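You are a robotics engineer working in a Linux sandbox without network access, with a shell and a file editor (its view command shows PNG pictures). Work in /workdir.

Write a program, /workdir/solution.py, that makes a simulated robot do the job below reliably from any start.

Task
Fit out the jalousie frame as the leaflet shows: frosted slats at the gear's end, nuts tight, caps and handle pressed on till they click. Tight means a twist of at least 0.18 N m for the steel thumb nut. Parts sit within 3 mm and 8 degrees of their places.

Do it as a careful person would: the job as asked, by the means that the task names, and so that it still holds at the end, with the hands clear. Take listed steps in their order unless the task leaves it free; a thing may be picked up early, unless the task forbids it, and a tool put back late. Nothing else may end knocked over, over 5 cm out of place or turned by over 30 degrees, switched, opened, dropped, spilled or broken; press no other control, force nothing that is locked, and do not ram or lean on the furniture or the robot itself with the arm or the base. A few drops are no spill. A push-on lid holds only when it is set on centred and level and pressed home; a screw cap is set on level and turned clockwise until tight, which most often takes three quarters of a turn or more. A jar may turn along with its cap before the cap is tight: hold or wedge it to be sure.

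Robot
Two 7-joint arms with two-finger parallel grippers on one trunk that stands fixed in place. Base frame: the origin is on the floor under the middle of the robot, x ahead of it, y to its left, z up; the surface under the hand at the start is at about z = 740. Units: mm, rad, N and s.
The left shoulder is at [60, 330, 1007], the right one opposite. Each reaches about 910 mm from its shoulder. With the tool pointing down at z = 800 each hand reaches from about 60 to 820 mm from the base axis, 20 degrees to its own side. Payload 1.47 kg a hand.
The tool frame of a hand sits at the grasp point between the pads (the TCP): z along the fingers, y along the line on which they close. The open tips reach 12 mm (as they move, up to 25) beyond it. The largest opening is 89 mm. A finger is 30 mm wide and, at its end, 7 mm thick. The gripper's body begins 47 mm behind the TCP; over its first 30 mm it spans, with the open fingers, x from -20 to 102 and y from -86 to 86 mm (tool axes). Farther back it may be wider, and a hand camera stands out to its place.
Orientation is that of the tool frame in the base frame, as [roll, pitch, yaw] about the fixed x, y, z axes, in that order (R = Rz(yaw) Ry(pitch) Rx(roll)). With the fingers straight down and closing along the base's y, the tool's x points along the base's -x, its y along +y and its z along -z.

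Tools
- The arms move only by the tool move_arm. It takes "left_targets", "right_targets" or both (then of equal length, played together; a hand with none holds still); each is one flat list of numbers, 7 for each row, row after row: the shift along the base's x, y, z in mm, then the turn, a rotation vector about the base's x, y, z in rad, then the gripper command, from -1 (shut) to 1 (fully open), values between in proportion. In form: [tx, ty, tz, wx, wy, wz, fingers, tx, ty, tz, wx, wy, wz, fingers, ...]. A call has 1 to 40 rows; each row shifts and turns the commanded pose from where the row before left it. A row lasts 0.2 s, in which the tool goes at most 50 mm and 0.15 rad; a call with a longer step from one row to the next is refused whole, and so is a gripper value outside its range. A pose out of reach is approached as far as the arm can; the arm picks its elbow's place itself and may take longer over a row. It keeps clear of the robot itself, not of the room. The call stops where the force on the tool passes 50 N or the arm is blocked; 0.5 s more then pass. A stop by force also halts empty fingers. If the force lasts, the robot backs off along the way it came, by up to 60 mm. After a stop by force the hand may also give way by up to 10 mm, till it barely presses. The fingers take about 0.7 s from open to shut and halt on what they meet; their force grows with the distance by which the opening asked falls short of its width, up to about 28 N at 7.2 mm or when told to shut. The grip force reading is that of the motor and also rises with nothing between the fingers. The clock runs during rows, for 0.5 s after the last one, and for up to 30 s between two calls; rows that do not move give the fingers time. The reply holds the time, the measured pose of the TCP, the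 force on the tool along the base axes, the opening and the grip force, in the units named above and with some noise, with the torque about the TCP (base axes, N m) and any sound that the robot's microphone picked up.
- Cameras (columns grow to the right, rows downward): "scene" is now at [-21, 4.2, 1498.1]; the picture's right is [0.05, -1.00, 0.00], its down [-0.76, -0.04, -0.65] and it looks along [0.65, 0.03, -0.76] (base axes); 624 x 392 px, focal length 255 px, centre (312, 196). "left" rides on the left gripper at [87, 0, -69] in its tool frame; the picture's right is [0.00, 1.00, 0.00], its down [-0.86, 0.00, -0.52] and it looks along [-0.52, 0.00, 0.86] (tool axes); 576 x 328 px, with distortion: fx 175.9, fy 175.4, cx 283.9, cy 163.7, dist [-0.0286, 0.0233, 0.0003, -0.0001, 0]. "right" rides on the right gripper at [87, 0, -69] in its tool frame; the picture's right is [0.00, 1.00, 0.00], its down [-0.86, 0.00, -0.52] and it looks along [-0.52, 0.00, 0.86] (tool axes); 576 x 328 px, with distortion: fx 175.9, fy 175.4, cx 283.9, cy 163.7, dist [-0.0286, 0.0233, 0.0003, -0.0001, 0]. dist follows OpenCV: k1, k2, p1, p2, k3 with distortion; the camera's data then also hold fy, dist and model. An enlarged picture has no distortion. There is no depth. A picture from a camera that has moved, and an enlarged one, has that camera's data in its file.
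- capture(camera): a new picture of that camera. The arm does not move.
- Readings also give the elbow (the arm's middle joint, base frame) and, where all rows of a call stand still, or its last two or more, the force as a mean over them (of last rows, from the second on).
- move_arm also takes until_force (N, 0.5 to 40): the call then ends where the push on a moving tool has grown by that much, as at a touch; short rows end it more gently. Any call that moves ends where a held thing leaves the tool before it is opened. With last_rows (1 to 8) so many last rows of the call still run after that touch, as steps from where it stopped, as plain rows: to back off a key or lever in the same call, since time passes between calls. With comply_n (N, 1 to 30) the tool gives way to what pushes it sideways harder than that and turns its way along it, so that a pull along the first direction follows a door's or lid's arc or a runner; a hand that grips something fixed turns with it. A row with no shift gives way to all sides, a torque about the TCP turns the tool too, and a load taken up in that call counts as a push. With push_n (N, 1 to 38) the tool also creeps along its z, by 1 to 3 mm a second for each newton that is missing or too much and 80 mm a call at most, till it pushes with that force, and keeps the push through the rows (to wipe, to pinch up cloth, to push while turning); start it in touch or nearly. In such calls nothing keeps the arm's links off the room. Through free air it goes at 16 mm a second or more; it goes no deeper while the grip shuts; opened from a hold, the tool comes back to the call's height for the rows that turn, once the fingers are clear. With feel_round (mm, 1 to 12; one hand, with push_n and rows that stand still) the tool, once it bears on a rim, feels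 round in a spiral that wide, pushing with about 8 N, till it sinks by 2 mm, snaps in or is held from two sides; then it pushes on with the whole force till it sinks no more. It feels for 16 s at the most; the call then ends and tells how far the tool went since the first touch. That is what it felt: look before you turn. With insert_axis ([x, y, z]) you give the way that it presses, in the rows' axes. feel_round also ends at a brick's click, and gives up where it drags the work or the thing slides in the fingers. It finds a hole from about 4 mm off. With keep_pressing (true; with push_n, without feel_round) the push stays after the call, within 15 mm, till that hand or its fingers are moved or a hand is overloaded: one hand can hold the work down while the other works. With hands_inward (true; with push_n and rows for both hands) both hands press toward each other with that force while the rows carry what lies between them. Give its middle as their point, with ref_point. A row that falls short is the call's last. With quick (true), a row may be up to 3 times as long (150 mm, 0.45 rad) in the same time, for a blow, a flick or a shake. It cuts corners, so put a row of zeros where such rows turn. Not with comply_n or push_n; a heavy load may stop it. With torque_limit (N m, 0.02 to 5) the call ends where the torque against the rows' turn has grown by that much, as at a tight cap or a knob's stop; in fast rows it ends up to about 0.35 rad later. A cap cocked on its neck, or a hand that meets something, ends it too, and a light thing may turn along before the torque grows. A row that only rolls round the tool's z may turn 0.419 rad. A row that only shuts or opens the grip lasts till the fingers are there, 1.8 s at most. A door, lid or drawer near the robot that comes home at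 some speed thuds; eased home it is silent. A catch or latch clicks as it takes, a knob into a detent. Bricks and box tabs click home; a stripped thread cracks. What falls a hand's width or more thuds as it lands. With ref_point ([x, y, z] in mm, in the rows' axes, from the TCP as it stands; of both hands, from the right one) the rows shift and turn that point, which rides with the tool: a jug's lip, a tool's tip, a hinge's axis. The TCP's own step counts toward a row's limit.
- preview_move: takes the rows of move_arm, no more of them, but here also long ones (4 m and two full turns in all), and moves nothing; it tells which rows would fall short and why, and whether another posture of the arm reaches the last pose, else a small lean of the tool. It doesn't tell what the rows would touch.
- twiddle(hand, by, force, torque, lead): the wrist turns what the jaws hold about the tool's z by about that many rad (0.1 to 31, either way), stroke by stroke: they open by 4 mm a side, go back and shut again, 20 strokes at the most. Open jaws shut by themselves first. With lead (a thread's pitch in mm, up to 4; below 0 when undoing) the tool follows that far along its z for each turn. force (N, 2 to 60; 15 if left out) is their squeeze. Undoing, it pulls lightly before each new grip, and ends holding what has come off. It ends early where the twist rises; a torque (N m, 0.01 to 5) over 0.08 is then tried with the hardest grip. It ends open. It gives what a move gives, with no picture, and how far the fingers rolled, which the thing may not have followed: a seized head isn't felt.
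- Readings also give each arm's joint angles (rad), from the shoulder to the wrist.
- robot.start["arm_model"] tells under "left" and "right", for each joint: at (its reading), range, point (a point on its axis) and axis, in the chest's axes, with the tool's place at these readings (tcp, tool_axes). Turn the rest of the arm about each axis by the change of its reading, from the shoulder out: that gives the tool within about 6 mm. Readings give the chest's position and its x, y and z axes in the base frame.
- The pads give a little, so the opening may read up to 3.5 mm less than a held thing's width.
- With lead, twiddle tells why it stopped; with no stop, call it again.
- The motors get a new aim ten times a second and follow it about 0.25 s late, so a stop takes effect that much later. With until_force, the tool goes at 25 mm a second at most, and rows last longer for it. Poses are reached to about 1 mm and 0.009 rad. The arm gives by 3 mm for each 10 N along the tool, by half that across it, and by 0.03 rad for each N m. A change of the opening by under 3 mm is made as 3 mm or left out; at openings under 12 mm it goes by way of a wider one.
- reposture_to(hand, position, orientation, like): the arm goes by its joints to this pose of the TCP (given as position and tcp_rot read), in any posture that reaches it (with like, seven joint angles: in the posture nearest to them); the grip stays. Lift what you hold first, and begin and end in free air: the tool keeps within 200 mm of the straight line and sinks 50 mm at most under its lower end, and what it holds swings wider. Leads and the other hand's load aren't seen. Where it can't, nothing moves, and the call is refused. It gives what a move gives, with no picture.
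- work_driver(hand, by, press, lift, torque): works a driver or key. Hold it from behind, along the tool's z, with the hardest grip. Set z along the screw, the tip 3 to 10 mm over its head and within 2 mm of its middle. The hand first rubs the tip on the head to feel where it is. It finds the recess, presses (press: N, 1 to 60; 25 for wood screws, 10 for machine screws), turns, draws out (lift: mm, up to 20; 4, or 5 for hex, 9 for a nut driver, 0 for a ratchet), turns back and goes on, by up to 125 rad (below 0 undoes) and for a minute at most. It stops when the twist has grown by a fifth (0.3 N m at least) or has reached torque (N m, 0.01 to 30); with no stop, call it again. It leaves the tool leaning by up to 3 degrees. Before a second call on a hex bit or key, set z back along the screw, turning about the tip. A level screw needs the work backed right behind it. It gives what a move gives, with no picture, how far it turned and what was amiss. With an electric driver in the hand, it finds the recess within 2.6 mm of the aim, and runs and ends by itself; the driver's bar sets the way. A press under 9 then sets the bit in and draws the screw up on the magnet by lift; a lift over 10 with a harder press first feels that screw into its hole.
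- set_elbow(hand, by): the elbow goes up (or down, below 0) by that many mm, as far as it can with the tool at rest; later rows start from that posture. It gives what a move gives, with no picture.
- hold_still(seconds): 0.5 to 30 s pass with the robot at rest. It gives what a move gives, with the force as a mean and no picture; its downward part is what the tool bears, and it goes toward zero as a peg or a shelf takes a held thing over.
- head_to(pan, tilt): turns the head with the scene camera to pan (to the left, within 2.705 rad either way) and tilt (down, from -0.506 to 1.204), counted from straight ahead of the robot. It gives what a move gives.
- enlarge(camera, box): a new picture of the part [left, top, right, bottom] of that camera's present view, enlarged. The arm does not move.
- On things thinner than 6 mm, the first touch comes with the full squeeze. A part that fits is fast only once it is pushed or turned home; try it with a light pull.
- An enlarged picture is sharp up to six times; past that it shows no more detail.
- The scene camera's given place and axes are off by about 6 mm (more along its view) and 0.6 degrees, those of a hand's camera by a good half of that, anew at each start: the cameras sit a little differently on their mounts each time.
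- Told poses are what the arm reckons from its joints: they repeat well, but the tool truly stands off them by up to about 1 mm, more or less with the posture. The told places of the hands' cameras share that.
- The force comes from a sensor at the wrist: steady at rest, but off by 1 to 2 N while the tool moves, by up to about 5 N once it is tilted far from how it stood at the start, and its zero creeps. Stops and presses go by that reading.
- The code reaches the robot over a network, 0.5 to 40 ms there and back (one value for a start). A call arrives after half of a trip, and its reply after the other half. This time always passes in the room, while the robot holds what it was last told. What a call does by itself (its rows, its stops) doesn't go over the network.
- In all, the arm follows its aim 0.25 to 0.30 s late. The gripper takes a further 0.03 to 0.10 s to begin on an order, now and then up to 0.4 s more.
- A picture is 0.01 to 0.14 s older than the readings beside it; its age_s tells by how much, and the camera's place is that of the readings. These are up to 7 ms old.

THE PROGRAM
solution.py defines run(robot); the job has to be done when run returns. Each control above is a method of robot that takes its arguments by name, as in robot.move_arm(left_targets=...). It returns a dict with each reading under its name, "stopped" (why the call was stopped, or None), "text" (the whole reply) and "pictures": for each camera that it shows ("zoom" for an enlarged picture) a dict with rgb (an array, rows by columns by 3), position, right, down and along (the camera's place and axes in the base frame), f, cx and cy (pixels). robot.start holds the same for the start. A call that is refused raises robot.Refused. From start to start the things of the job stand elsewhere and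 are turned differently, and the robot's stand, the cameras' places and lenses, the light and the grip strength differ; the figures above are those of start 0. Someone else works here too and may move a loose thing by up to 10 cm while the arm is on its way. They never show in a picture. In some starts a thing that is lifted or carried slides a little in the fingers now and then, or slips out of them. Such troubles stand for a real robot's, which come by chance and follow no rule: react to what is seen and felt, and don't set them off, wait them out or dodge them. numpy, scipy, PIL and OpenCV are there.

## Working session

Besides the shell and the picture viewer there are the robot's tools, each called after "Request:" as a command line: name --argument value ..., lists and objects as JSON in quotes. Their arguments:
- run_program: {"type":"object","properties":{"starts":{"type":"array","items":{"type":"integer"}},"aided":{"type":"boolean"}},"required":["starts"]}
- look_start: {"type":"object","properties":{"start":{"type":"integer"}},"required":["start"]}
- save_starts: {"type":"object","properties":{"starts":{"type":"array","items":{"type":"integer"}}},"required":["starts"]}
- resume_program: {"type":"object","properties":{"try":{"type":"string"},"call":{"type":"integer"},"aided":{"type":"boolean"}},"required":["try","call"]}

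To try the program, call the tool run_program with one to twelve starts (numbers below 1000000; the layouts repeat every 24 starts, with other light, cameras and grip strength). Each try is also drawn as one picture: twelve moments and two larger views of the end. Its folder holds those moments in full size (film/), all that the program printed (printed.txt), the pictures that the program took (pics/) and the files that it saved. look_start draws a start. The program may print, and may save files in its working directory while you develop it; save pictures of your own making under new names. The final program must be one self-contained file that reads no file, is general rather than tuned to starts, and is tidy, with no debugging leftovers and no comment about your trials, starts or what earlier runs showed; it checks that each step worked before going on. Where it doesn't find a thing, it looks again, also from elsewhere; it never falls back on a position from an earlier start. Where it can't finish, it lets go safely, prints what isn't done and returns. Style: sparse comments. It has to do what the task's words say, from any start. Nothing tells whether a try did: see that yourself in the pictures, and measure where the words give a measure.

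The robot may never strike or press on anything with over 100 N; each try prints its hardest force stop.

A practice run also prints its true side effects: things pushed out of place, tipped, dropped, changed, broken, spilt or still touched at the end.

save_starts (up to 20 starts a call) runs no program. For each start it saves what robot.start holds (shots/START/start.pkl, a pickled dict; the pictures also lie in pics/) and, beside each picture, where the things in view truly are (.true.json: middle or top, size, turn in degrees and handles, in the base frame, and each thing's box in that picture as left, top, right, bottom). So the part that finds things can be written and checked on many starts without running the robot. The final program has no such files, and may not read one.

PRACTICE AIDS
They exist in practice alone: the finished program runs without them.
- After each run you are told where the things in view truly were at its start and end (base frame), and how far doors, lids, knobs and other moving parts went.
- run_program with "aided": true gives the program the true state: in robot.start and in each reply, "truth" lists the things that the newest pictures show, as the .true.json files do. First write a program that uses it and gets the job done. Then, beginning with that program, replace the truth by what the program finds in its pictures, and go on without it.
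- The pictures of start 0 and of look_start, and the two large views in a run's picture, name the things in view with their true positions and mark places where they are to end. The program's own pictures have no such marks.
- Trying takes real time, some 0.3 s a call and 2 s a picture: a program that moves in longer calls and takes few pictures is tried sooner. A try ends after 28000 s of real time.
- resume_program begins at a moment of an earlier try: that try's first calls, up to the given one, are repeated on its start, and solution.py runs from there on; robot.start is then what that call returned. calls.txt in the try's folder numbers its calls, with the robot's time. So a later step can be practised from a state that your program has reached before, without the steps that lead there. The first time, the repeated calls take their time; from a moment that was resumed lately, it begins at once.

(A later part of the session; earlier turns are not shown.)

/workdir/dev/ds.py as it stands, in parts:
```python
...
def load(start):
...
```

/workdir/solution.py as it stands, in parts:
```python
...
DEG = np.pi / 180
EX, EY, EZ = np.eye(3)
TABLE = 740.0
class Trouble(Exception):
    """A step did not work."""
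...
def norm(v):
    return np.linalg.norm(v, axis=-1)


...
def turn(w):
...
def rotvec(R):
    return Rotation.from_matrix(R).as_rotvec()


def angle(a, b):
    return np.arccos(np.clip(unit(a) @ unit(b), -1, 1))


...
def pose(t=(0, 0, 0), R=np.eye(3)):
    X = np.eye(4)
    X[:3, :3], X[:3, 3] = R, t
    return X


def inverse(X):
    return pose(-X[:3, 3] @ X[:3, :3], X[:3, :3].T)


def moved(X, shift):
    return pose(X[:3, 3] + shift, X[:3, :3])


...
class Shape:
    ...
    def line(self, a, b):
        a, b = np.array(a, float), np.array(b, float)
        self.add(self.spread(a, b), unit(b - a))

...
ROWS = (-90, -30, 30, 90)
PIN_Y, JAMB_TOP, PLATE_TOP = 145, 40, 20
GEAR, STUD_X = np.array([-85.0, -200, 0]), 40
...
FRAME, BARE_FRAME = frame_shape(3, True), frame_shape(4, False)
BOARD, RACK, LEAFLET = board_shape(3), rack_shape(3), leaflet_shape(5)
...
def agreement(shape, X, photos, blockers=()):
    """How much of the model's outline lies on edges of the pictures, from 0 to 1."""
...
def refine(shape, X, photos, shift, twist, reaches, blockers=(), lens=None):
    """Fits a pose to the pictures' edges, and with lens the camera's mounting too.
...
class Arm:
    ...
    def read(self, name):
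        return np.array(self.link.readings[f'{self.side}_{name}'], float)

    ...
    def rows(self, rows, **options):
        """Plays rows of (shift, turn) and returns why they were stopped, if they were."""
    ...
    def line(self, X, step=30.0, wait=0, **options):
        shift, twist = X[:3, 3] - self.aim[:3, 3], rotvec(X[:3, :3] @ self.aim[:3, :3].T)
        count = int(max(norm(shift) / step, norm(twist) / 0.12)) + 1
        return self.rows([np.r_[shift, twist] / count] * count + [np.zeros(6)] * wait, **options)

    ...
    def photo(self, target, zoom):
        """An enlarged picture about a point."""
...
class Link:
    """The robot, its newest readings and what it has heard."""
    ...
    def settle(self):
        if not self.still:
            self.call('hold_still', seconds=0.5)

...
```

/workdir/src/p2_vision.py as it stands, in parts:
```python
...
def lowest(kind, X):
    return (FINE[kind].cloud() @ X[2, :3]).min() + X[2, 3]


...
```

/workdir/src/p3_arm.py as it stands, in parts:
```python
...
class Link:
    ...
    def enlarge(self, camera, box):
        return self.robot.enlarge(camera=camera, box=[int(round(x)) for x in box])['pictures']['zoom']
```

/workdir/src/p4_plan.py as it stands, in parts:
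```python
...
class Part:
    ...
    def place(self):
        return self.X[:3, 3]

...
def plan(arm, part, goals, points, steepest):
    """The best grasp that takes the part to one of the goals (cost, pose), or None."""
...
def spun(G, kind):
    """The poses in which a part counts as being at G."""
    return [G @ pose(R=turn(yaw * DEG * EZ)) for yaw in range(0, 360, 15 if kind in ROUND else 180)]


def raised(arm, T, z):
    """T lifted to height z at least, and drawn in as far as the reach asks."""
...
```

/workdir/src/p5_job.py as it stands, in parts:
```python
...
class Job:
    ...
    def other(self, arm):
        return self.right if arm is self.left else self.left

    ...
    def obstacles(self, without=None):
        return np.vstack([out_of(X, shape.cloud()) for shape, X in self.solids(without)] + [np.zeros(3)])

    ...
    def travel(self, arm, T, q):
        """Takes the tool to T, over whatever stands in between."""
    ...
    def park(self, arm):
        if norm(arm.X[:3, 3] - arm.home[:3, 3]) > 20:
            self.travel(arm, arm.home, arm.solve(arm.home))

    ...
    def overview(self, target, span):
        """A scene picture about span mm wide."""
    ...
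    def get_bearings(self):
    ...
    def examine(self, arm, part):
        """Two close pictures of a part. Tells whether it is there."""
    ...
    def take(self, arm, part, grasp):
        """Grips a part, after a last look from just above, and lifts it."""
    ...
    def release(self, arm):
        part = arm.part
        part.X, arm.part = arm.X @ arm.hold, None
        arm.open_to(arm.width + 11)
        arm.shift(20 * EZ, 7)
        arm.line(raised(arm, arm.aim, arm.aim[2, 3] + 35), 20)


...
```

View /workdir/pics/m.png

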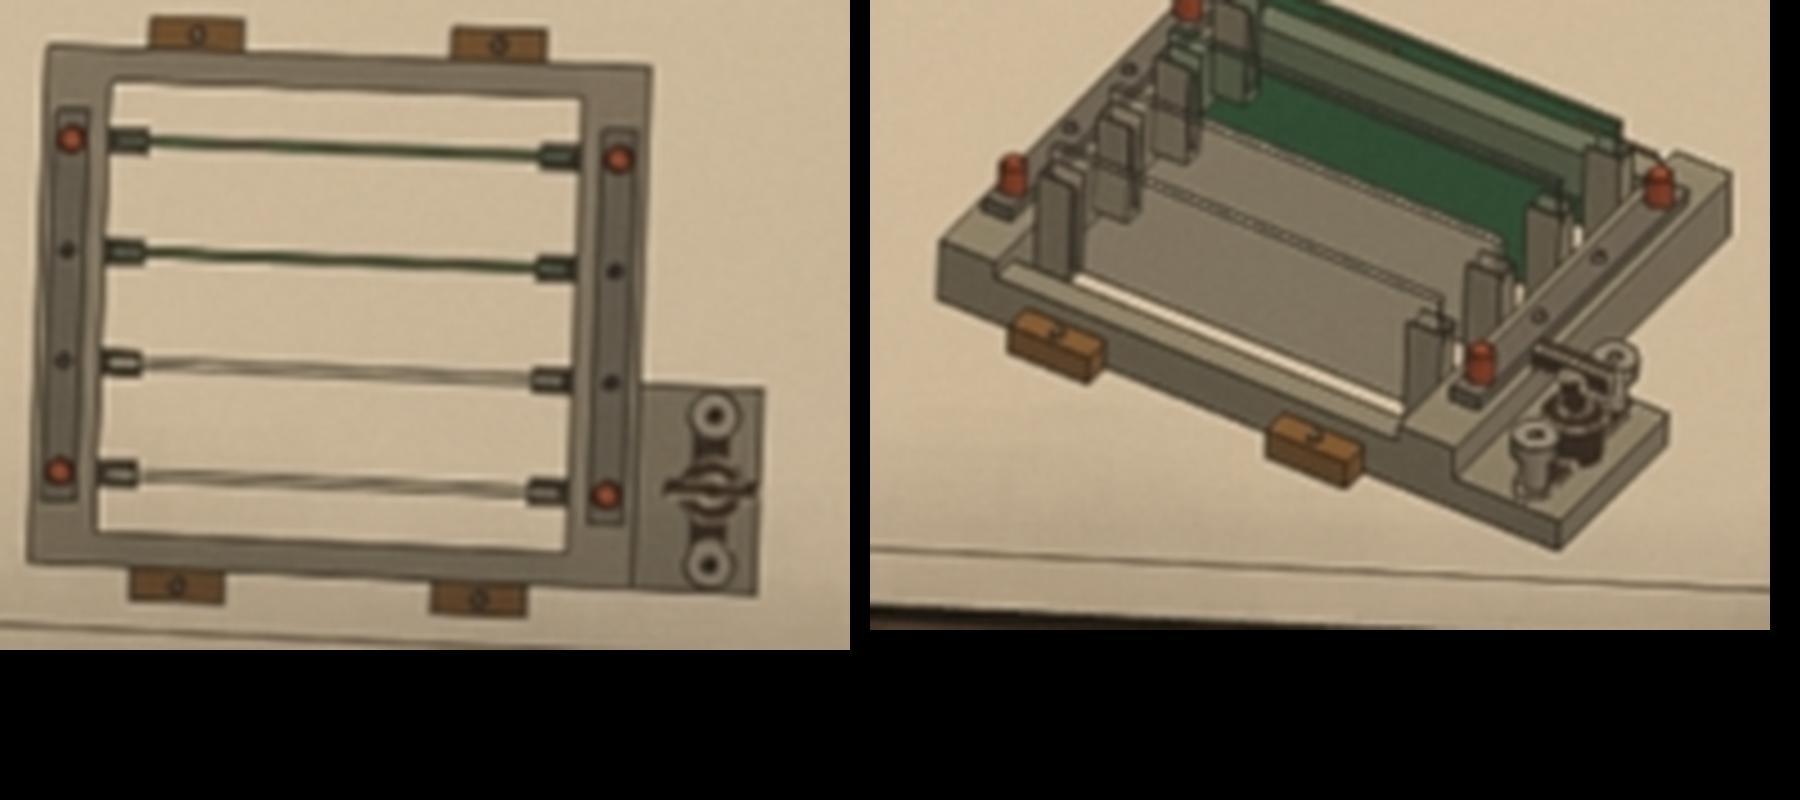

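```bash
cd /workdir; cat > dev/h_base.py <<'E'

import pickle, time, os, traceback
np.set_printoptions(precision=2,suppress=True,linewidth=200)
NAMES={'worm spindle':'spindle','gear housing':'housing','keeper cap':'cap','steel thumb nut':'nut','tee handle':'handle','link bar':'bar','frosted glass slat':'slat','green glass slat':'slat'}
def note(self,*a): print('[%6.1f]'%self.link.readings['t'],*a,flush=True)
Job.note=note
_call=Link.call
VERBOSE=[False]
def call(self,name,**a):
    r=_call(self,name,**a)
    if VERBOSE[0] or r['stopped'] or 'sound' in r['text'].lower() or 'hear' in r['text'].lower():
        print('    <',name,{k:v for k,v in a.items() if 'targets' not in k and k not in('like','position','orientation')},'|',' / '.join(l for l in r['text'].splitlines() if not l.startswith(('left_','right_','chest','head pan')))[:600])
    return r
Link.call=call
def from_truth(job,T):
    job.parts=[]
    for t in T:
        k=NAMES.get(t['name']); c=np.array(t['centre'],float); R=turn((t['yaw']+90)*DEG*EZ)
        if k: job.parts.append(Part(k,pose(c+[0,0,.5*(k=='slat')],R@turn(t['tilt']*DEG*EX)),'frosted' in t['name']))
        if t['name']=='slat holder': job.fixtures['rack']=RACK,pose([*c[:2],TABLE],R)
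        if t['name']=='fittings board': job.fixtures['board']=BOARD,pose([*c[:2],TABLE],R)
def truth_of(robot):
    import glob
    s=os.path.basename(os.getcwd()).split('start')[-1]
    p=np.array(robot.start['left_position'])
    for f in sorted(glob.glob('/workdir/runs/01[0-2]_start*/data.pkl')):
        T=pickle.load(open(f,'rb'))['truth']
        mine=[t for t in robot.start['truth'] if t['name'] in NAMES]
        if sum(any(norm(np.array(t['centre'])-u['centre'])<2 for u in T) for t in mine)>=max(3,.8*len(mine)): return T
E
cat > dev/h_mech.py <<'E'
ENTRY={'slat':66,'bar':22,'cap':13,'spindle':13,'housing':44,'nut':15,'handle':15}
def goal_of(arm,kind,x,y):
    return arm.frame@pose([x,y,SEATS[kind]],turn((kind=='handle')*np.pi/2*EZ))
def probe(job,arm,part,g):
    k=part.kind; T=g.goal@inverse(arm.hold)
    job.travel(arm,raised(arm,T,T[2,3]+ENTRY[k]+10),g.end_q)
    X=arm.X@arm.hold; ph=arm.photo(X[:3,3]-15*EZ,{'slat':420,'bar':300,'housing':170}.get(k,130)); X=arm.X@arm.hold
    Y=refine(part.shape,X,[ph],[1,1,3],[.03,.03,.03],(4,3,2,1.5,1,1))
    F=refine(FRAME,arm.frame,[ph],[1,1,.1],[1e-4,1e-4,.002],(3,2,1.5,1,1),[(part.shape,Y)]+[(p.shape,p.X) for p in job.parts if p is not part])
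    job.note('held',round(agreement(part.shape,Y,[ph]),2),Y[:3,3]-X[:3,3],rotvec(Y[:3,:3]@X[:3,:3].T)/DEG,'frame',round(agreement(FRAME,F,[ph]),2),F[:3,3]-arm.frame[:3,3],'w',arm.width)
    arm.hold=inverse(arm.X)@pose(Y[:3,3],X[:3,:3]); G=F@inverse(arm.frame)@g.goal; T=G@inverse(arm.hold)
    arm.line(moved(T,(ENTRY[k]+4)*EZ),5,wait=2); f0=arm.read('ft_force')
    for i in range(4):
        st=arm.line(moved(T,-6*EZ),1.5,until_force=4,**({} if i==0 else {}))
        job.link.settle(); h=(arm.X@arm.hold)[:3,3]-G[:3,3]
        job.note('down',h,'F',arm.read('ft_force')-f0,'w',arm.width)
        if h[2]<3: break
        VERBOSE[0]=True; arm.rows([np.zeros(6)]*2,push_n=10,feel_round=4,insert_axis=[0,0,-1]); VERBOSE[0]=False
        h=(arm.X@arm.hold)[:3,3]-G[:3,3]; job.note('felt',h,arm.read('ft_force')-f0); T=moved(T,h*[1,1,0])
        if h[2]<3: break
    arm.photo((arm.X@arm.hold)[:3,3],150)
    if k in('cap','handle'):
        for F_ in(10,18,26,36):
            arm.line(moved(arm.aim,-14*EZ),1,until_force=8); job.link.settle()
            job.note('press',(arm.X@arm.hold)[:3,3]-G[:3,3],'F',arm.read('ft_force')-f0)
            if (arm.read('ft_force')-f0)[2]>34: break
        arm.photo((arm.X@arm.hold)[:3,3],150)
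    if k=='nut':
        VERBOSE[0]=True
        for i in range(3):
            r=job.link.call('twiddle',hand=arm.side,by=20,lead=1.0,torque=0.3,force=15); arm.aim=arm.X
            job.note('twiddled',(arm.X@arm.hold)[:3,3]-G[:3,3],arm.width)
            arm.photo((arm.X@arm.hold)[:3,3],150)
            if 'tight' in r['text'] or r['stopped']: break
        VERBOSE[0]=False
    job.release(arm); part.fitted=True
    arm.photo(part.place,150)
def stage_goals(job,arm,part):
    pts=job.obstacles(part); pts=pts[:,:2]; spots=[]
    for x in(440,400):
        for y in(0,-60,60,-120):
            spots.append((min(norm(pts-[x,y]).min(),110)-abs(y)/20,x,y))
    _,x,y=max(spots); G=pose([x,y,0],turn((part.kind=='bar')*np.pi/2*EZ)); G[2,3]=TABLE-lowest(part.kind,G)
    out=[(0,G@pose(R=turn(a*DEG*EZ))) for a in range(0,360,15)] if part.kind!='spindle' else []
    if part.tilt>.6:
        up=part.X[:3,2]; to=arm.shoulder-[x,y,0]
        for a in range(-60,61,30):
            G=pose([x,y,0],turn((np.arctan2(to[1],to[0])-np.arctan2(up[1],up[0])+a*DEG)*EZ)@part.X[:3,:3]); G[2,3]=TABLE-lowest(part.kind,G); out.append((12+abs(a)/60,G))
    return out
def install(job,arm,part,x,y):
    for attempt in range(4):
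        mover=arm if norm((part.place-arm.shoulder)[:2])<800 or arm is job.right or part.kind=='slat' else job.other(arm)
        if not job.examine(mover,part): raise Trouble('not found')
        pts=job.obstacles(part); t=time.process_time()
        g=mover is arm and plan(arm,part,[(0,G) for G in spun(goal_of(arm,part.kind,x,y),part.kind)],pts,STEEPEST[part.kind])
        final=bool(g)
        if not g: g=plan(mover,part,stage_goals(job,mover,part),pts,180)
        if not g: raise Trouble('no plan')
        job.note('plan',part.kind,mover.side,'final' if final else 'stage','cost %.1f lean %.0f picklean %.0f w %d open %d'%(g.cost,g.lean/DEG,angle(g.T[:3,2],-EZ)/DEG,g.width,g.opening),g.hold[:3,3],g.goal[:3,3],'cpu %.1f'%(time.process_time()-t))
        job.take(mover,part,g)
        if final: return probe(job,arm,part,g)
        T=g.goal@inverse(mover.hold); job.travel(mover,raised(mover,T,T[2,3]+35),g.end_q); mover.line(moved(T,6*EZ),10,wait=1); mover.line(moved(T,-4*EZ),1,until_force=2.5)
        job.note('set down',mover.X[:3,3]-T[:3,3]); job.release(mover)
def run(robot):
    job=Job(robot); job.get_bearings(); L,R=job.left,job.right
    job.note('frames',L.frame[:3,3],R.frame[:3,3],L.lens,R.lens,job.lens,job.fixtures['leaflet'][1][:3,3])
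    from_truth(job,truth_of(robot))
    steps=[(L,'slat',x,0) for x in ROWS]+[(R,'bar',0,-PIN_Y),(L,'bar',0,PIN_Y)]+[(a,'cap',x,a.sign*PIN_Y) for a in(R,L) for x in(-90,90)]
    steps+=[(R,'spindle',*GEAR[:2]),(R,'housing',*GEAR[:2]),(R,'nut',GEAR[0]+40,GEAR[1]),(R,'nut',GEAR[0]-40,GEAR[1]),(R,'handle',*GEAR[:2])]
    for arm,k,x,y in steps:
        part=min((p for p in job.parts if p.kind==k and not p.fitted and (k!='slat' or p.frosted==(x<0))),key=lambda p:p.place[0])
        job.note('=====',k,x,y)
        try: install(job,arm,part,x,y)
        except Trouble as e:
            job.note('TROUBLE',e); traceback.print_exc()
            if L.part or R.part: break
    for a in(L,R): job.park(a)
    job.overview(R.frame[:3,3]+[0,-40,30],620)
E
cat > build.sh <<'E'
#!/bin/bash
cd /workdir; cat src/p[1-9]*.py "$@" > solution.py; python3 -m py_compile solution.py && wc -l solution.py
E
chmod +x build.sh; ./build.sh dev/h_base.py dev/h_mech.py
```

```text
1193 solution.py
```

Request:
run_program --starts '[0]' --aided true

```text
start 0: the program ran to its end; ended at 1039 s after 428 calls; force stops 1, the hardest at 50 N; side effects: vent nut is still touched; picture: runs/012_start0/film.png
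truly, at the start (base frame, mm): frosted glass slat middle [623.0, 419.0, 789.0], turned -92.0 degrees; frosted glass slat middle [723.0, 416.0, 789.0], turned -92.0 degrees; green glass slat middle [573.0, 420.0, 789.0], turned -92.0 degrees; green glass slat middle [673.0, 418.0, 789.0], turned -92.0 degrees; link bar middle [625.0, -187.0, 760.0], turned -86.0 degrees; link bar middle [629.0, -239.0, 760.0], turned -86.0 degrees; worm spindle middle [726.0, -412.0, 768.0], turned -57.0 degrees; gear housing middle [794.0, -238.0, 758.0], turned -139.0 degrees; keeper cap middle [555.0, -296.0, 758.0], turned -86.0 degrees; keeper cap middle [513.0, -299.0, 758.0], turned -86.0 degrees; keeper cap middle [651.0, -465.0, 749.0], turned 167.0 degrees; keeper cap middle [487.0, -453.0, 749.0], turned -136.0 degrees; steel thumb nut middle [598.0, -293.0, 765.0], turned -86.0 degrees; steel thumb nut middle [695.0, -326.0, 760.0], turned -20.0 degrees; tee handle middle [894.0, -311.0, 750.0], turned 169.0 degrees
truly, at the end (base frame, mm): frosted glass slat middle [566.0, 74.0, 791.0], turned 90.0 degrees; frosted glass slat middle [625.0, 76.0, 791.0], turned 90.0 degrees; green glass slat middle [686.0, 74.0, 791.0], turned 90.0 degrees; green glass slat middle [745.0, 76.0, 791.0], turned -90.0 degrees; link bar middle [654.0, -70.0, 784.0], turned -90.0 degrees; link bar middle [655.0, 219.0, 784.0], turned -90.0 degrees; worm spindle middle [570.0, -125.0, 776.0], turned -83.0 degrees; gear housing middle [570.0, -124.0, 773.0], turned -90.0 degrees; keeper cap middle [555.0, -296.0, 758.0], turned -86.0 degrees; keeper cap middle [513.0, -299.0, 758.0], turned -86.0 degrees; keeper cap middle [651.0, -465.0, 749.0], turned 167.0 degrees; keeper cap middle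 [487.0, -453.0, 749.0], turned -136.0 degrees; steel thumb nut middle [610.0, -125.0, 782.0], turned 124.0 degrees; steel thumb nut middle [301.0, -561.0, 1054.0], turned -71.0 degrees; tee handle middle [894.0, -311.0, 750.0], turned 169.0 degrees
': 'right', 'by': 20, 'lead': 1.0, 'torque': 0.3, 'force': 15} | t: 981.1 / fingers rolled: 15.708 / strokes: 7
[ 981.1] twiddled [ 1.48 -0.16 -1.2 ] 36.4
    < hold_still {'seconds': 0.5} | t: 982.1
    < twiddle {'hand': 'right', 'by': 20, 'lead': 1.0, 'torque': 0.3, 'force': 15} | t: 1000.2 / stops so far: 1, the hardest at 50 N / stopped: the force on the tool passed its limit at 50 N (the readings are from after the stop); the commanded pose is now the measured one / fingers rolled: 2.967 / strokes: 2
[1000.2] twiddled [ 1.3  -0.05 -0.91] 37.6
    < hold_still {'seconds': 0.5} | t: 1001.2 / stops so far: 1, the hardest at 50 N
[1005.9] ===== nut -125.0 -200.0
[1015.9] examine nut 0.63 [ 694.89 -326.15  759.78] 77.3030467480173
[1015.9] plan nut right stage cost 4.0 lean 47 picklean 30 w 25 open 43 [ 1.08  0.   26.45] [400.  60. 756.] cpu 2.3
[1023.7] hover 0.71 [-0.06 -0.17  0.02] [-0.06  0.07 -0.26]
[1031.0] grip 24.0 25 [ 0.06  0.59 -0.08] [ 0.4 -0.4  0.3]
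[1034.8] TROUBLE reposture_to was refused: it found no way there; nothing moved
Traceback (most recent call last):
  File "solution.py", line 701, in call
    reply = getattr(self.robot, name)(**arguments)
Refused: it found no way there; nothing moved

During handling of the above exception, another exception occurred:

Traceback (most recent call last):
  File "solution.py", line 1188, in run
    try: install(job,arm,part,x,y)
         ~~~~~~~^^^^^^^^^^^^^^^^^^
  File "solution.py", line 1177, in install
    T=g.goal@inverse(mover.hold); job.travel(mover,raised(mover,T,T[2,3]+35),g.end_q); mover.line(moved(T,6*EZ),10,wait=1); mover.line(moved(T,-4*EZ),1,until_force=2.5)
                                  ~~~~~~~~~~^^^^^^^^^^^^^^^^^^^^^^^^^^^^^^^^^^^^^^^^^
  File "solution.py", line 936, in travel
    or arm.jump(B, qb) or z > T[2, 3] and arm.line(T))
       ~~~~~~~~^^^^^^^
  File "solution.py", line 670, in jump
    reply = self.link.call('reposture_to', hand=self.side, position=X[:3, 3].tolist(),
  File "solution.py", line 1096, in call
    r=_call(self,name,**a)
  File "solution.py", line 703, in call
    raise Trouble(f'{name} was refused: {refusal}')
<run_path>.Trouble: reposture_to was refused: it found no way there; nothing moved
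```

```bash
cd /workdir; grep -v '^  File\|^    [a-z~^]\|^      ' runs/012_start0/printed.txt | cut -c1-330 | head -150
```

```text
[  66.0] frames [653.58  74.17 739.85] [654.41  75.24 739.89] [ 0.91 -4.67 -5.68 -0.    0.    0.  ] [ 2.06  1.05 -1.83  0.    0.   -0.  ] [ 0.77 -1.12 -4.38  0.   -0.   -0.01] [832.29  86.01 739.99]
[  66.0] ===== slat -90 0
[  77.1] examine slat 0.9 [621.32 418.01 789.58] 0.1250694072155298
[  77.1] plan slat left final cost 0.6 lean 5 picklean 5 w 5 open 23 [ 2.27 -0.   36.62] [563.58  74.28 785.35] cpu 0.8
[  82.2] hover 0.91 [ 0.44 -0.01 -0.  ] [-0.01  0.01 -0.02]
[  89.8] grip 4.8 5 [ 0.31  0.16 -0.45] [ 0.6  0.1 -0.1]
[ 100.2] held 0.87 [-0.31 -0.    0.21] [ 0.12 -0.59 -0.09] frame 0.7 [ 0.26 -0.63  0.01] w 4.8
    < move_arm {'until_force': 4} | t: 107.2 / left joints allow a turn about the tool's z of: [2.618, -4.712] / stopped in row 25 (left hand): the force on the tool changed by as much as was asked; the commanded pose now lies on the row's line, as far along as the tool got
[ 108.2] down [ 0.3   0.91 36.33] F [-0.1  2.5  0.5] w 4.8
    < move_arm {'push_n': 10, 'feel_round': 4, 'insert_axis': [0, 0, -1]} | t: 119.4 / left joints allow a turn about the tool's z of: [2.618, -4.712] / the left tool went since the first touch: [-1.7, 0.2, 0.0] / stopped in row 2 (left hand): it sank and bears again, or is held from two sides; the commanded pose is now the meas
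[ 119.4] felt [0.44 0.9  6.23] [0.4 0.1 0. ]
    < move_arm {'until_force': 4} | t: 120.6 / left joints allow a turn about the tool's z of: [2.618, -4.712] / stopped in row 3 (left hand): the force on the tool changed by as much as was asked; the commanded pose now lies on the row's line, as far along as the tool got
[ 121.6] down [0.41 0.83 6.43] F [ 0.1 -0.1  0. ] w 4.8
    < move_arm {'push_n': 10, 'feel_round': 4, 'insert_axis': [0, 0, -1]} | t: 138.8 / left joints allow a turn about the tool's z of: [2.443, -4.712] / the left tool went since the first touch: [0.6, 0.1, -0.3]
[ 138.8] felt [0.78 0.77 5.92] [-0.8  0.4 10. ]
    < move_arm {'until_force': 4} | t: 139.9 / left joints allow a turn about the tool's z of: [2.443, -4.712] / stopped in row 3 (left hand): the force on the tool changed by as much as was asked; the commanded pose now lies on the row's line, as far along as the tool got
[ 141.0] down [0.7  1.17 5.82] F [ 3.2 -0.2  2.2] w 6.0
    < move_arm {'push_n': 10, 'feel_round': 4, 'insert_axis': [0, 0, -1]} | t: 158.2 / left joints allow a turn about the tool's z of: [2.443, -4.887] / the left tool went since the first touch: [-0.1, -0.4, -0.2]
[ 158.2] felt [1.05 0.93 5.63] [-3.6  4.6 12.6]
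    < move_arm {'until_force': 4} | t: 159.4 / left joints allow a turn about the tool's z of: [2.443, -4.712] / stopped in row 3 (left hand): the force on the tool changed by as much as was asked; the commanded pose now lies on the row's line, as far along as the tool got
[ 160.4] down [0.81 1.02 5.53] F [ 0.2 -0.6  2.5] w 6.0
    < move_arm {'push_n': 10, 'feel_round': 4, 'insert_axis': [0, 0, -1]} | t: 177.6 / left joints allow a turn about the tool's z of: [2.443, -4.712] / the left tool went since the first touch: [-1.0, 0.1, -0.4]
[ 177.6] felt [0.9  0.93 5.24] [0.5 2.3 8.5]
[ 183.8] ===== slat -30 0
[ 191.6] examine slat 0.9 [721.35 415.49 789.61] 0.2633312072802987
[ 191.6] plan slat left final cost 0.6 lean 0 picklean 0 w 5 open 23 [ 0.    0.   36.71] [623.58  74.21 785.35] cpu 0.7
[ 197.8] hover 0.91 [ 0.05 -0.    0.  ] [-0.01  0.   -0.01]
[ 205.5] grip 4.8 5 [ 0.2   0.11 -0.33] [1.5 0.4 0.1]
[ 214.7] held 0.86 [-0.4  -0.   -0.13] [ 0.11 -0.77 -0.05] frame 0.75 [-0.15 -0.06  0.03] w 4.8
    < move_arm {'until_force': 4} | t: 226.5 / left joints allow a turn about the tool's z of: [2.269, -4.712] / stopped in row 6 (left hand): the force on the tool changed by as much as was asked; the commanded pose now lies on the row's line, as far along as the tool got
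[ 227.6] down [0.3  0.58 6.09] F [ 1.5 -0.2  0.8] w 4.8
    < move_arm {'push_n': 10, 'feel_round': 4, 'insert_axis': [0, 0, -1]} | t: 244.8 / left joints allow a turn about the tool's z of: [2.269, -4.538] / the left tool went since the first touch: [0.3, 0.5, -0.4]
[ 244.8] felt [0.9  1.74 5.6 ] [1.1 2.1 9. ]
    < move_arm {'until_force': 4} | t: 245.9 / left joints allow a turn about the tool's z of: [2.269, -4.538] / stopped in row 3 (left hand): the force on the tool changed by as much as was asked; the commanded pose now lies on the row's line, as far along as the tool got
[ 247.0] down [0.65 0.84 5.6 ] F [4.1 0.7 1.6] w 5.2
    < move_arm {'push_n': 10, 'feel_round': 4, 'insert_axis': [0, 0, -1]} | t: 264.1 / left joints allow a turn about the tool's z of: [2.269, -4.538] / the left tool went since the first touch: [0.6, -0.7, -0.3]
[ 264.1] felt [0.99 0.46 5.22] [ 4.  -0.6  5.5]
    < move_arm {'until_force': 4} | t: 265.3 / left joints allow a turn about the tool's z of: [2.269, -4.538] / stopped in row 3 (left hand): the force on the tool changed by as much as was asked; the commanded pose now lies on the row's line, as far along as the tool got
[ 266.3] down [0.97 0.56 5.42] F [ 7.4 -0.9  1.2] w 5.6
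    < move_arm {'push_n': 10, 'feel_round': 4, 'insert_axis': [0, 0, -1]} | t: 283.5 / left joints allow a turn about the tool's z of: [2.269, -4.538] / the left tool went since the first touch: [1.6, 2.2, 0.0]
[ 283.5] felt [1.11 2.25 5.26] [-9.2  5.5  9.5]
    < move_arm {'until_force': 4} | t: 284.7 / left joints allow a turn about the tool's z of: [2.269, -4.538] / stopped in row 3 (left hand): the force on the tool changed by as much as was asked; the commanded pose now lies on the row's line, as far along as the tool got
[ 285.7] down [1.2  0.84 5.14] F [-6.3  3.1  5.8] w 6.4
    < move_arm {'push_n': 10, 'feel_round': 4, 'insert_axis': [0, 0, -1]} | t: 302.5 / left joints allow a turn about the tool's z of: [2.443, -4.538] / the left tool went since the first touch: [0.0, 1.3, -0.1]
[ 302.5] felt [1.1  2.09 4.94] [-5.3 -2.6  9.4]
[ 309.0] ===== slat 30 0
[ 318.5] examine slat 0.73 [571.43 419.12 789.45] 0.744611095944933
[ 318.5] plan slat left final cost 0.5 lean 5 picklean 5 w 5 open 23 [ 2.27 -0.   36.62] [683.58  74.14 785.35] cpu 0.6
[ 323.4] hover 0.79 [-0.34  0.01 -0.01] [-0.01 -0.    0.07]
[ 331.0] grip 4.8 5 [ 0.29  0.13 -0.21] [ 1.2 -0.2 -0.1]
[ 340.1] held 0.75 [-0.49  0.   -1.01] [ 0.44 -0.95  0.13] frame 0.66 [ 0.09 -0.17  0.01] w 4.8
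    < move_arm {'until_force': 4} | t: 348.2 / left joints allow a turn about the tool's z of: [2.094, -4.538] / stopped in row 30 (left hand): the force on the tool changed by as much as was asked; the commanded pose now lies on the row's line, as far along as the tool got
[ 349.2] down [ 0.4   0.92 28.38] F [ 0.2  0.7 -0.4] w 4.8
    < move_arm {'push_n': 10, 'feel_round': 4, 'insert_axis': [0, 0, -1]} | t: 367.8 / left joints allow a turn about the tool's z of: [2.094, -4.538] / the left tool went since the first touch: [0.7, 2.0, -0.3]
[ 367.8] felt [1.06 2.84 4.58] [-8.7 -1.2  8.8]
    < move_arm {'until_force': 4} | t: 369.2 / left joints allow a turn about the tool's z of: [2.094, -4.538] / stopped in row 4 (left hand): the force on the tool changed by as much as was asked; the commanded pose now lies on the row's line, as far along as the tool got
[ 370.2] down [0.96 2.74 4.58] F [-0.4 -0.4  2. ] w 4.8
    < move_arm {'push_n': 10, 'feel_round': 4, 'insert_axis': [0, 0, -1]} | t: 387.4 / left joints allow a turn about the tool's z of: [2.094, -4.538] / the left tool went since the first touch: [-0.9, 0.3, -0.2]
[ 387.4] felt [0.8  3.18 4.57] [ 0.  -2.   7.8]
    < move_arm {'until_force': 4} | t: 388.6 / left joints allow a turn about the tool's z of: [2.094, -4.538] / stopped in row 3 (left hand): the force on the tool changed by as much as was asked; the commanded pose now lies on the row's line, as far along as the tool got
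[ 389.6] down [0.75 3.28 4.57] F [ 4.3 -2.1  1. ] w 5.2
    < move_arm {'push_n': 10, 'feel_round': 4, 'insert_axis': [0, 0, -1]} | t: 406.8 / left joints allow a turn about the tool's z of: [2.094, -4.538] / the left tool went since the first touch: [0.0, -0.1, -0.5]
[ 406.8] felt [0.81 3.26 4.08] [1.4 2.4 8.6]
    < move_arm {'until_force': 4} | t: 407.8 / left joints allow a turn about the tool's z of: [2.094, -4.538] / stopped in row 2 (left hand): the force on the tool changed by as much as was asked; the commanded pose now lies on the row's line, as far along as the tool got
[ 408.9] down [0.87 3.25 4.07] F [ 0.5 -0.6 -0.3] w 5.2
    < move_arm {'push_n': 10, 'feel_round': 4, 'insert_axis': [0, 0, -1]} | t: 426.0 / left joints allow a turn about the tool's z of: [2.094, -4.538] / the left tool went since the first touch: [-1.1, -1.4, -0.3]
[ 426.0] felt [0.29 1.24 3.46] [ 4.4 -0.7  5.5]
[ 432.2] ===== slat 90 0
[ 442.9] examine slat 0.72 [670.52 416.58 789.47] 0.3787282911068795
[ 442.9] plan slat left final cost 1.1 lean 20 picklean 20 w 5 open 23 [ 8.89 -0.   35.15] [743.58  74.07 785.35] cpu 4.0
[ 451.4] hover 0.73 [ 0.13  0.13 -0.01] [-0.    0.    0.22]
[ 458.8] grip 4.8 5 [ 0.24 -0.18 -0.53] [0.8 0.1 0.4]
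[ 465.8] held 0.68 [-0.37  0.    0.1 ] [-0.74 -0.72  0.12] frame 0.43 [ 0.41  0.55 -0.  ] w 4.8
    < move_arm {'until_force': 4} | t: 477.9 / left joints allow a turn about the tool's z of: [5.061, -1.396] / stopped in row 6 (left hand): the force on the tool changed by as much as was asked; the commanded pose now lies on the row's line, as far along as the tool got
[ 478.9] down [-0.22 -0.43  6.31] F [0.2 0.3 1.5] w 4.8
    < move_arm {'push_n': 10, 'feel_round': 4, 'insert_axis': [0, 0, -1]} | t: 496.1 / left joints allow a turn about the tool's z of: [5.061, -1.396] / the left tool went since the first touch: [0.9, 0.6, -0.5]
[ 496.1] felt [0.63 0.45 5.82] [-3.2  2.3 10.6]
    < move_arm {'until_force': 4} | t: 497.2 / left joints allow a turn about the tool's z of: [5.061, -1.396] / stopped in row 3 (left hand): the force on the tool changed by as much as was asked; the commanded pose now lies on the row's line, as far along as the tool got
[ 498.2] down [0.5  0.38 5.72] F [ 2.9 -0.4  1.5] w 5.2
    < move_arm {'push_n': 10, 'feel_round': 4, 'insert_axis': [0, 0, -1]} | t: 515.4 / left hand out of reach, approached as far as the arm can: row 2 (row 2: the arm is stretched; short by 0.0 mm and 0.0 rad) / left joints allow a turn about the tool's z of: [5.061, -1.396] / the left tool went since the first touch: [0.8, 0.5,
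[ 515.4] felt [0.71 0.6  5.17] [-8.4  6.4 14.9]
    < move_arm {'until_force': 4} | t: 516.7 / left joints allow a turn about the tool's z of: [5.061, -1.396] / stopped in row 4 (left hand): the force on the tool changed by as much as was asked; the commanded pose now lies on the row's line, as far along as the tool got
[ 517.7] down [ 0.52 -0.41  5.16] F [-3.1  4.   5.2] w 5.6
    < move_arm {'push_n': 10, 'feel_round': 4, 'insert_axis': [0, 0, -1]} | t: 534.5 / left joints allow a turn about the tool's z of: [5.236, -1.222] / the left tool went since the first touch: [-0.1, 0.4, -0.1]
[ 534.5] felt [0.21 0.76 5.  ] [-0.1 -4.5  6.5]
    < move_arm {'until_force': 4} | t: 535.8 / left joints allow a turn about the tool's z of: [5.061, -1.396] / stopped in row 3 (left hand): the force on the tool changed by as much as was asked; the commanded pose now lies on the row's line, as far along as the tool got
[ 536.8] down [0.43 0.82 4.88] F [1.  0.4 2.5] w 6.0
    < move_arm {'push_n': 10, 'feel_round': 4, 'insert_axis': [0, 0, -1]} | t: 542.8 / left joints allow a turn about the tool's z of: [5.061, -1.396] / the left tool went since the first touch: [-0.9, 0.1, -0.1] / stopped in row 2 (left hand): it sank and bears again, or is held from two sides; the commanded pose is now the mea
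[ 542.8] felt [0.59 0.79 4.77] [0.8 0.3 2.8]
[ 548.5] ===== bar 0 -145
[ 559.5] examine bar 0.84 [ 624.82 -187.38  760.53] 0.9607609222195836
[ 559.5] plan bar right final cost 3.9 lean 0 picklean 0 w 18 open 36 [60.   0.  22.1] [654.4  -69.76 784.39] cpu 1.2
[ 566.5] hover 0.79 [0.21 0.4  0.01] [ 0.   -0.    0.01]
[ 573.2] grip 18.0 18 [-0.51 -0.42 -0.54] [-0.1 -0.2  0.2]
[ 580.2] held 0.55 [0.34 0.07 0.61] [ 0.04 -0.16  0.13] frame 0.45 [ 0.32 -0.21  0.  ] w 18.0
    < move_arm {'until_force': 4} | t: 586.5 / right joints allow a turn about the tool's z of: [3.142, -4.014] / stopped in row 21 (right hand): the force on the tool changed by as much as was asked; the commanded pose now lies on the row's line, as far along as the tool got
[ 587.5] down [ 0.01 -0.24  0.56] F [-0.2  0.   0.7] w 18.0
[ 592.2] ===== bar 0 145
[ 601.4] examine bar 0.84 [ 628.82 -239.14  760.31] 0.8506450322389092
[ 601.4] plan bar right stage cost 0.3 lean 0 picklean 0 w 18 open 36 [ 0.   0.  22.1] [400.   60.  744.5] cpu 0.8
[ 607.8] hover 0.79 [-0.43 -0.03  0.03] [-0.    0.02 -0.01]
[ 614.8] grip 18.0 18 [ 0.21 -0.03 -0.34] [-0.5  0.   0.2]
    < move_arm {'until_force': 2.5} | t: 626.9 / right joints allow a turn about the tool's z of: [3.665, -3.84] / stopped in row 9 (right hand): the force on the tool changed by as much as was asked; the commanded pose now lies on the row's line, as far along as the tool got
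[ 626.9] set down [ 0.46  0.66 -0.16]
[ 642.0] examine bar 0.87 [399.45  60.51 745.16] 1.8675394849383384
[ 642.0] plan bar left final cost 0.9 lean 0 picklean 0 w 18 open 36 [ 0.   0.  22.1] [653.75 219.17 784.35] cpu 0.2
[ 647.8] hover 0.89 [ 0.98 -0.02  0.01] [ 0.03 -0.03 -0.03]
[ 655.0] grip 18.0 18 [-0.12 -0.07  0.03] [-0.3  0.2  0.2]
[ 663.8] held 0.56 [ 0.53 -0.04  1.47] [ 0.07 -0.93  0.46] frame 0.24 [-0.02  0.14  0.  ] w 18.0
    < move_arm {'until_force': 4} | t: 669.6 / left joints allow a turn about the tool's z of: [3.665, -3.316] / stopped in row 19 (left hand): the force on the tool changed by as much as was asked; the commanded pose now lies on the row's line, as far along as the tool got
[ 670.7] down [ 0.49 -0.19  2.08] F [ 0.  -0.1  0.4] w 18.0
[ 675.3] ===== cap -90 -145
[ 683.9] TROUBLE reposture_to was refused: it found no way there; nothing moved
Traceback (most recent call last):
Refused: it found no way there; nothing moved

During handling of the above exception, another exception occurred:

Traceback (most recent call last):
<run_path>.Trouble: reposture_to was refused: it found no way there; nothing moved
[ 683.9] ===== cap 90 -145
[ 685.9] TROUBLE reposture_to was refused: it found no way there; nothing moved
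Traceback (most recent call last):
Refused: it found no way there; nothing moved

During handling of the above exception, another exception occurred:

Traceback (most recent call last):
<run_path>.Trouble: reposture_to was refused: it found no way there; nothing moved
[ 685.9] ===== cap -90 145
[ 688.0] TROUBLE reposture_to was refused: it found no way there; nothing moved
Traceback (most recent call last):
Refused: it found no way there; nothing moved

During handling of the above exception, another exception occurred:

Traceback (most recent call last):
<run_path>.Trouble: reposture_to was refused: it found no way there; nothing moved
[ 688.0] ===== cap 90 145
[ 690.0] TROUBLE reposture_to was refused: it found no way there; nothing moved
Traceback (most recent call last):
Refused: it found no way there; nothing moved

During handling of the above exception, another exception occurred:

Traceback (most recent call last):
<run_path>.Trouble: reposture_to was refused: it found no way there; nothing moved
[ 690.0] ===== spindle -85.0 -200.0
[ 697.3] examine spindle 0.78 [ 726.1  -411.99  769.27] 0.1471990548040377
[ 697.3] plan spindle right final cost 0.3 lean 0 picklean 0 w 18 open 36 [ 0.   0.  17.1] [ 569.4  -124.76  774.89] cpu 1.5
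```

View /workdir/runs/012_start0/film.png

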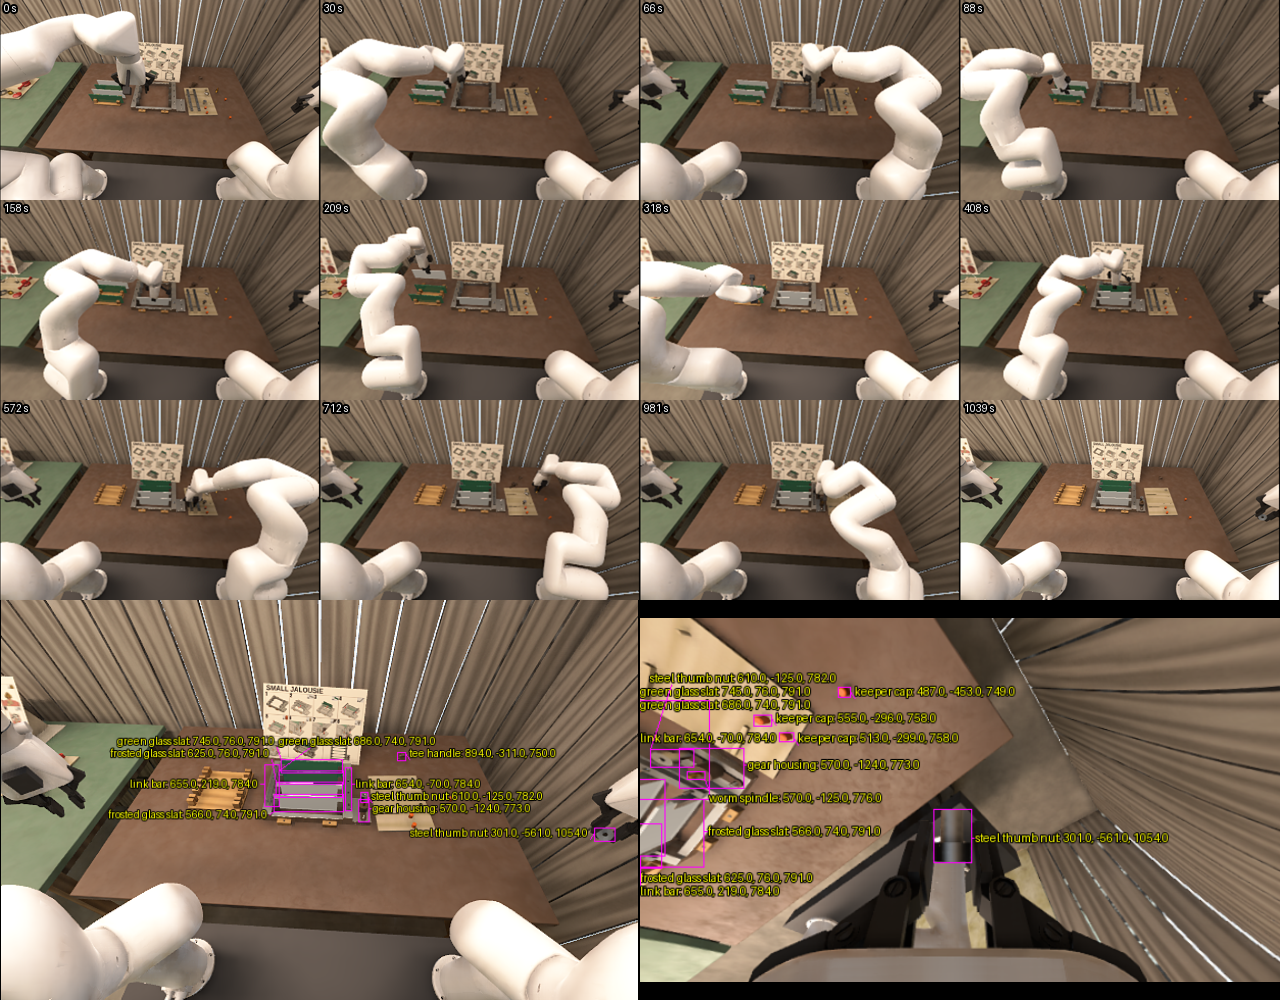

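```bash
cd /workdir; grep -v '^  File\|^    [a-z~^]\|^      ' runs/012_start0/printed.txt | sed 's/ \/ \(left\|right\) joints allow[^/]*//' | cut -c1-420 | sed -n '150,215p'; grep -n -i 'refus' runs/012_start0/calls.txt | head; sed -n 1,6p runs/012_start0/calls.txt | cut -c1-300;  awk '$0 ~ /^ *3[0-3][0-9]/' runs/012_start0/calls.txt | cut -c1-250 | head -30
```

```text
[ 697.3] plan spindle right final cost 0.3 lean 0 picklean 0 w 18 open 36 [ 0.   0.  17.1] [ 569.4  -124.76  774.89] cpu 1.5
[ 703.7] hover 0.81 [ 0.83 -0.06  0.  ] [0.11 0.16 0.  ]
[ 712.4] grip 18.0 18 [-0.38 -0.02 -0.37] [ 0.1 -0.3 -0.1]
[ 719.7] held 0.7 [ 0.1   0.02 -0.26] [0.14 0.52 0.  ] frame 0.56 [0.17 0.01 0.  ] w 18.0
    < move_arm {'until_force': 4} | t: 724.5/ stopped in row 14 (right hand): the force on the tool changed by as much as was asked; the commanded pose now lies on the row's line, as far along as the tool got
[ 725.6] down [0.55 0.02 1.92] F [ 0.  -0.1  0.5] w 18.0
[ 730.2] ===== housing -85.0 -200.0
[ 738.1] examine housing 0.6 [ 793.97 -237.5   758.71] 8.108014210057707
[ 738.1] plan housing right final cost 0.9 lean 20 picklean 12 w 34 open 52 [-2.05  0.   22.15] [ 569.4  -124.76  773.39] cpu 0.5
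[ 743.4] hover 0.6 [-0.13 -0.09 -0.01] [-0.08 -0.02  0.1 ]
[ 751.2] grip 33.5 34 [ 0.13 -0.14 -0.  ] [ 0.2 -0.1 -0.4]
[ 758.9] held 0.7 [ 0.12 -0.06 -0.31] [-0.17  0.06 -0.5 ] frame 0.47 [ 0.22  0.26 -0.01] w 33.5
    < move_arm {'until_force': 4} | t: 767.8/ stopped in row 35 (right hand): the force on the tool changed by as much as was asked; the commanded pose now lies on the row's line, as far along as the tool got
[ 768.9] down [ 0.13 -0.18  0.27] F [-0.4 -0.1  1.1] w 33.5
[ 773.5] ===== nut -45.0 -200.0
[ 782.6] examine nut 0.78 [ 597.57 -292.81  764.94] 0.3594251080941941
[ 782.6] plan nut right final cost 0.3 lean 0 picklean 0 w 25 open 43 [-0.   -0.   31.99] [ 609.4  -124.76  781.39] cpu 0.5
[ 788.8] hover 0.73 [ 0.22  0.13 -0.03] [-0.04  0.02 -0.  ]
[ 796.3] grip 26.0 25 [ 0.31  0.66 -0.1 ] [-0.1  0.1  0. ]
[ 802.9] held 0.75 [ 0.06 -0.17  0.58] [-0.52 -0.24  0.  ] frame 0.47 [0.14 0.11 0.02] w 26.0
    < move_arm {'until_force': 4} | t: 807.0/ stopped in row 10 (right hand): the force on the tool changed by as much as was asked; the commanded pose now lies on the row's line, as far along as the tool got
[ 808.0] down [-0.13 -0.26  6.08] F [ 0.4 -0.1  0.4] w 26.0
    < move_arm {'push_n': 10, 'feel_round': 4, 'insert_axis': [0, 0, -1]} | t: 825.2/ the right tool went since the first touch: [-0.4, -0.2, -1.4]
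[ 825.2] felt [-0.14 -0.11  4.48] [-9.6 -4.  10.8]
    < move_arm {'until_force': 4} | t: 826.5/ stopped in row 3 (right hand): the force on the tool changed by as much as was asked; the commanded pose now lies on the row's line, as far along as the tool got
[ 827.5] down [ 0.62 -0.2   3.78] F [-5.8 -2.6  2.4] w 25.6
    < move_arm {'push_n': 10, 'feel_round': 4, 'insert_axis': [0, 0, -1]} | t: 844.7/ the right tool went since the first touch: [-0.7, 0.7, -1.6]
[ 844.7] felt [ 0.99 -0.53  2.32] [ -5.6 -13.5  10. ]
    < twiddle {'hand': 'right', 'by': 20, 'lead': 1.0, 'torque': 0.3, 'force': 15} | t: 914.4 / fingers rolled: 15.359 / strokes: 6
[ 914.4] twiddled [ 1.7  -0.3  -0.98] 88.8
    < hold_still {'seconds': 0.5} | t: 915.5
    < twiddle {'hand': 'right', 'by': 20, 'lead': 1.0, 'torque': 0.3, 'force': 15} | t: 981.1 / fingers rolled: 15.708 / strokes: 7
[ 981.1] twiddled [ 1.48 -0.16 -1.2 ] 36.4
    < hold_still {'seconds': 0.5} | t: 982.1
    < twiddle {'hand': 'right', 'by': 20, 'lead': 1.0, 'torque': 0.3, 'force': 15} | t: 1000.2 / stops so far: 1, the hardest at 50 N / stopped: the force on the tool passed its limit at 50 N (the readings are from after the stop); the commanded pose is now the measured one / fingers rolled: 2.967 / strokes: 2
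[1000.2] twiddled [ 1.3  -0.05 -0.91] 37.6
    < hold_still {'seconds': 0.5} | t: 1001.2 / stops so far: 1, the hardest at 50 N
[1005.9] ===== nut -125.0 -200.0
[1015.9] examine nut 0.63 [ 694.89 -326.15  759.78] 77.3030467480173
[1015.9] plan nut right stage cost 4.0 lean 47 picklean 30 w 25 open 43 [ 1.08  0.   26.45] [400.  60. 756.] cpu 2.3
[1023.7] hover 0.71 [-0.06 -0.17  0.02] [-0.06  0.07 -0.26]
[1031.0] grip 24.0 25 [ 0.06  0.59 -0.08] [ 0.4 -0.4  0.3]
[1034.8] TROUBLE reposture_to was refused: it found no way there; nothing moved
Traceback (most recent call last):
Refused: it found no way there; nothing moved

During handling of the above exception, another exception occurred:

Traceback (most recent call last):
<run_path>.Trouble: reposture_to was refused: it found no way there; nothing moved
1 3.5 s reposture_to
2 7.0 s reposture_to
3 8.0 s hold_still
4 8.0 s enlarge
5 11.1 s reposture_to
6 12.1 s hold_still
300 690.1 s enlarge
301 692.8 s reposture_to
302 693.8 s hold_still
303 693.9 s enlarge
304 696.3 s reposture_to
305 697.3 s hold_still
306 697.4 s enlarge
307 702.7 s reposture_to
308 703.7 s hold_still
309 703.8 s enlarge
310 705.4 s move_arm
311 708.4 s move_arm
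312 710.8 s move_arm
313 712.4 s move_arm
314 713.8 s move_arm
315 715.0 s move_arm
316 716.0 s move_arm
317 717.6 s reposture_to
318 718.6 s move_arm
319 719.7 s hold_still
320 719.7 s enlarge
321 721.2 s move_arm
322 724.5 s move_arm
323 725.6 s hold_still
324 725.6 s enlarge
325 727.0 s move_arm
326 728.2 s move_arm
327 729.2 s move_arm
328 730.2 s hold_still
329 730.3 s enlarge
```

```bash
cd /workdir; grep -n ' 80[2-9]\.\| 68[0-9]\.\| 67[5-9]\.\| 103[0-9]\.' runs/012_start0/calls.txt; cat > solution.py <<'E'
import numpy as np
def show(robot,r,tag):
    print(tag,'|',' / '.join(l for l in r['text'].splitlines() if not l.startswith(('left','chest','head pan','right_joint','right_elbow','right joints'))))
def nut(robot):
    r=robot.enlarge(camera='right',box=[236,190,332,245])
    print('     ',[(t['centre'],t['yaw'],t['tilt']) for t in r['truth'] if 'nut' in t['name']])
def run(robot):
    print(list(robot.start)); nut(robot)
    for i in range(4):
        r=robot.move_arm(right_targets=[0,0,-0.02,0,0,-0.2,-1]*8+[0,0,0,0,0,0,-1]*2,torque_limit=0.25); show(robot,r,'roll'); nut(robot)
        r=robot.move_arm(right_targets=[0,0,0,0,0,0,-0.2]*3); nut(robot)
        r=robot.move_arm(right_targets=[0,0,0,0,0,0.4,-0.2]*4+[0,0,0,0,0,0,-0.2]*2+[0,0,0,0,0,0,-1]*3); show(robot,r,'back')
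    for i in range(8):
        r=robot.twiddle(hand='right',by=6.3,lead=1.0,torque=0.25,force=15); show(robot,r,'tw'); nut(robot)
        if r['stopped']: break
E
```

```text
284:284 675.3 s hold_still
285:285 675.4 s enlarge
286:286 676.2 s move_arm
287:287 678.3 s reposture_to
288:288 680.3 s move_arm
289:289 682.8 s reposture_to
290:290 683.9 s hold_still
291:291 683.9 s enlarge
292:292 684.9 s reposture_to
293:293 685.9 s hold_still
294:294 686.0 s enlarge
295:295 686.9 s reposture_to
296:296 688.0 s hold_still
297:297 688.0 s enlarge
298:298 689.0 s reposture_to
379:379 802.9 s hold_still
380:380 802.9 s enlarge
381:381 804.4 s move_arm
382:382 807.0 s move_arm
383:383 808.0 s hold_still
417:417 1031.0 s move_arm
418:418 1032.4 s move_arm
419:419 1033.6 s move_arm
420:420 1034.8 s move_arm
421:421 1037.9 s reposture_to
422:422 1038.9 s hold_still
423:423 1038.9 s enlarge
```

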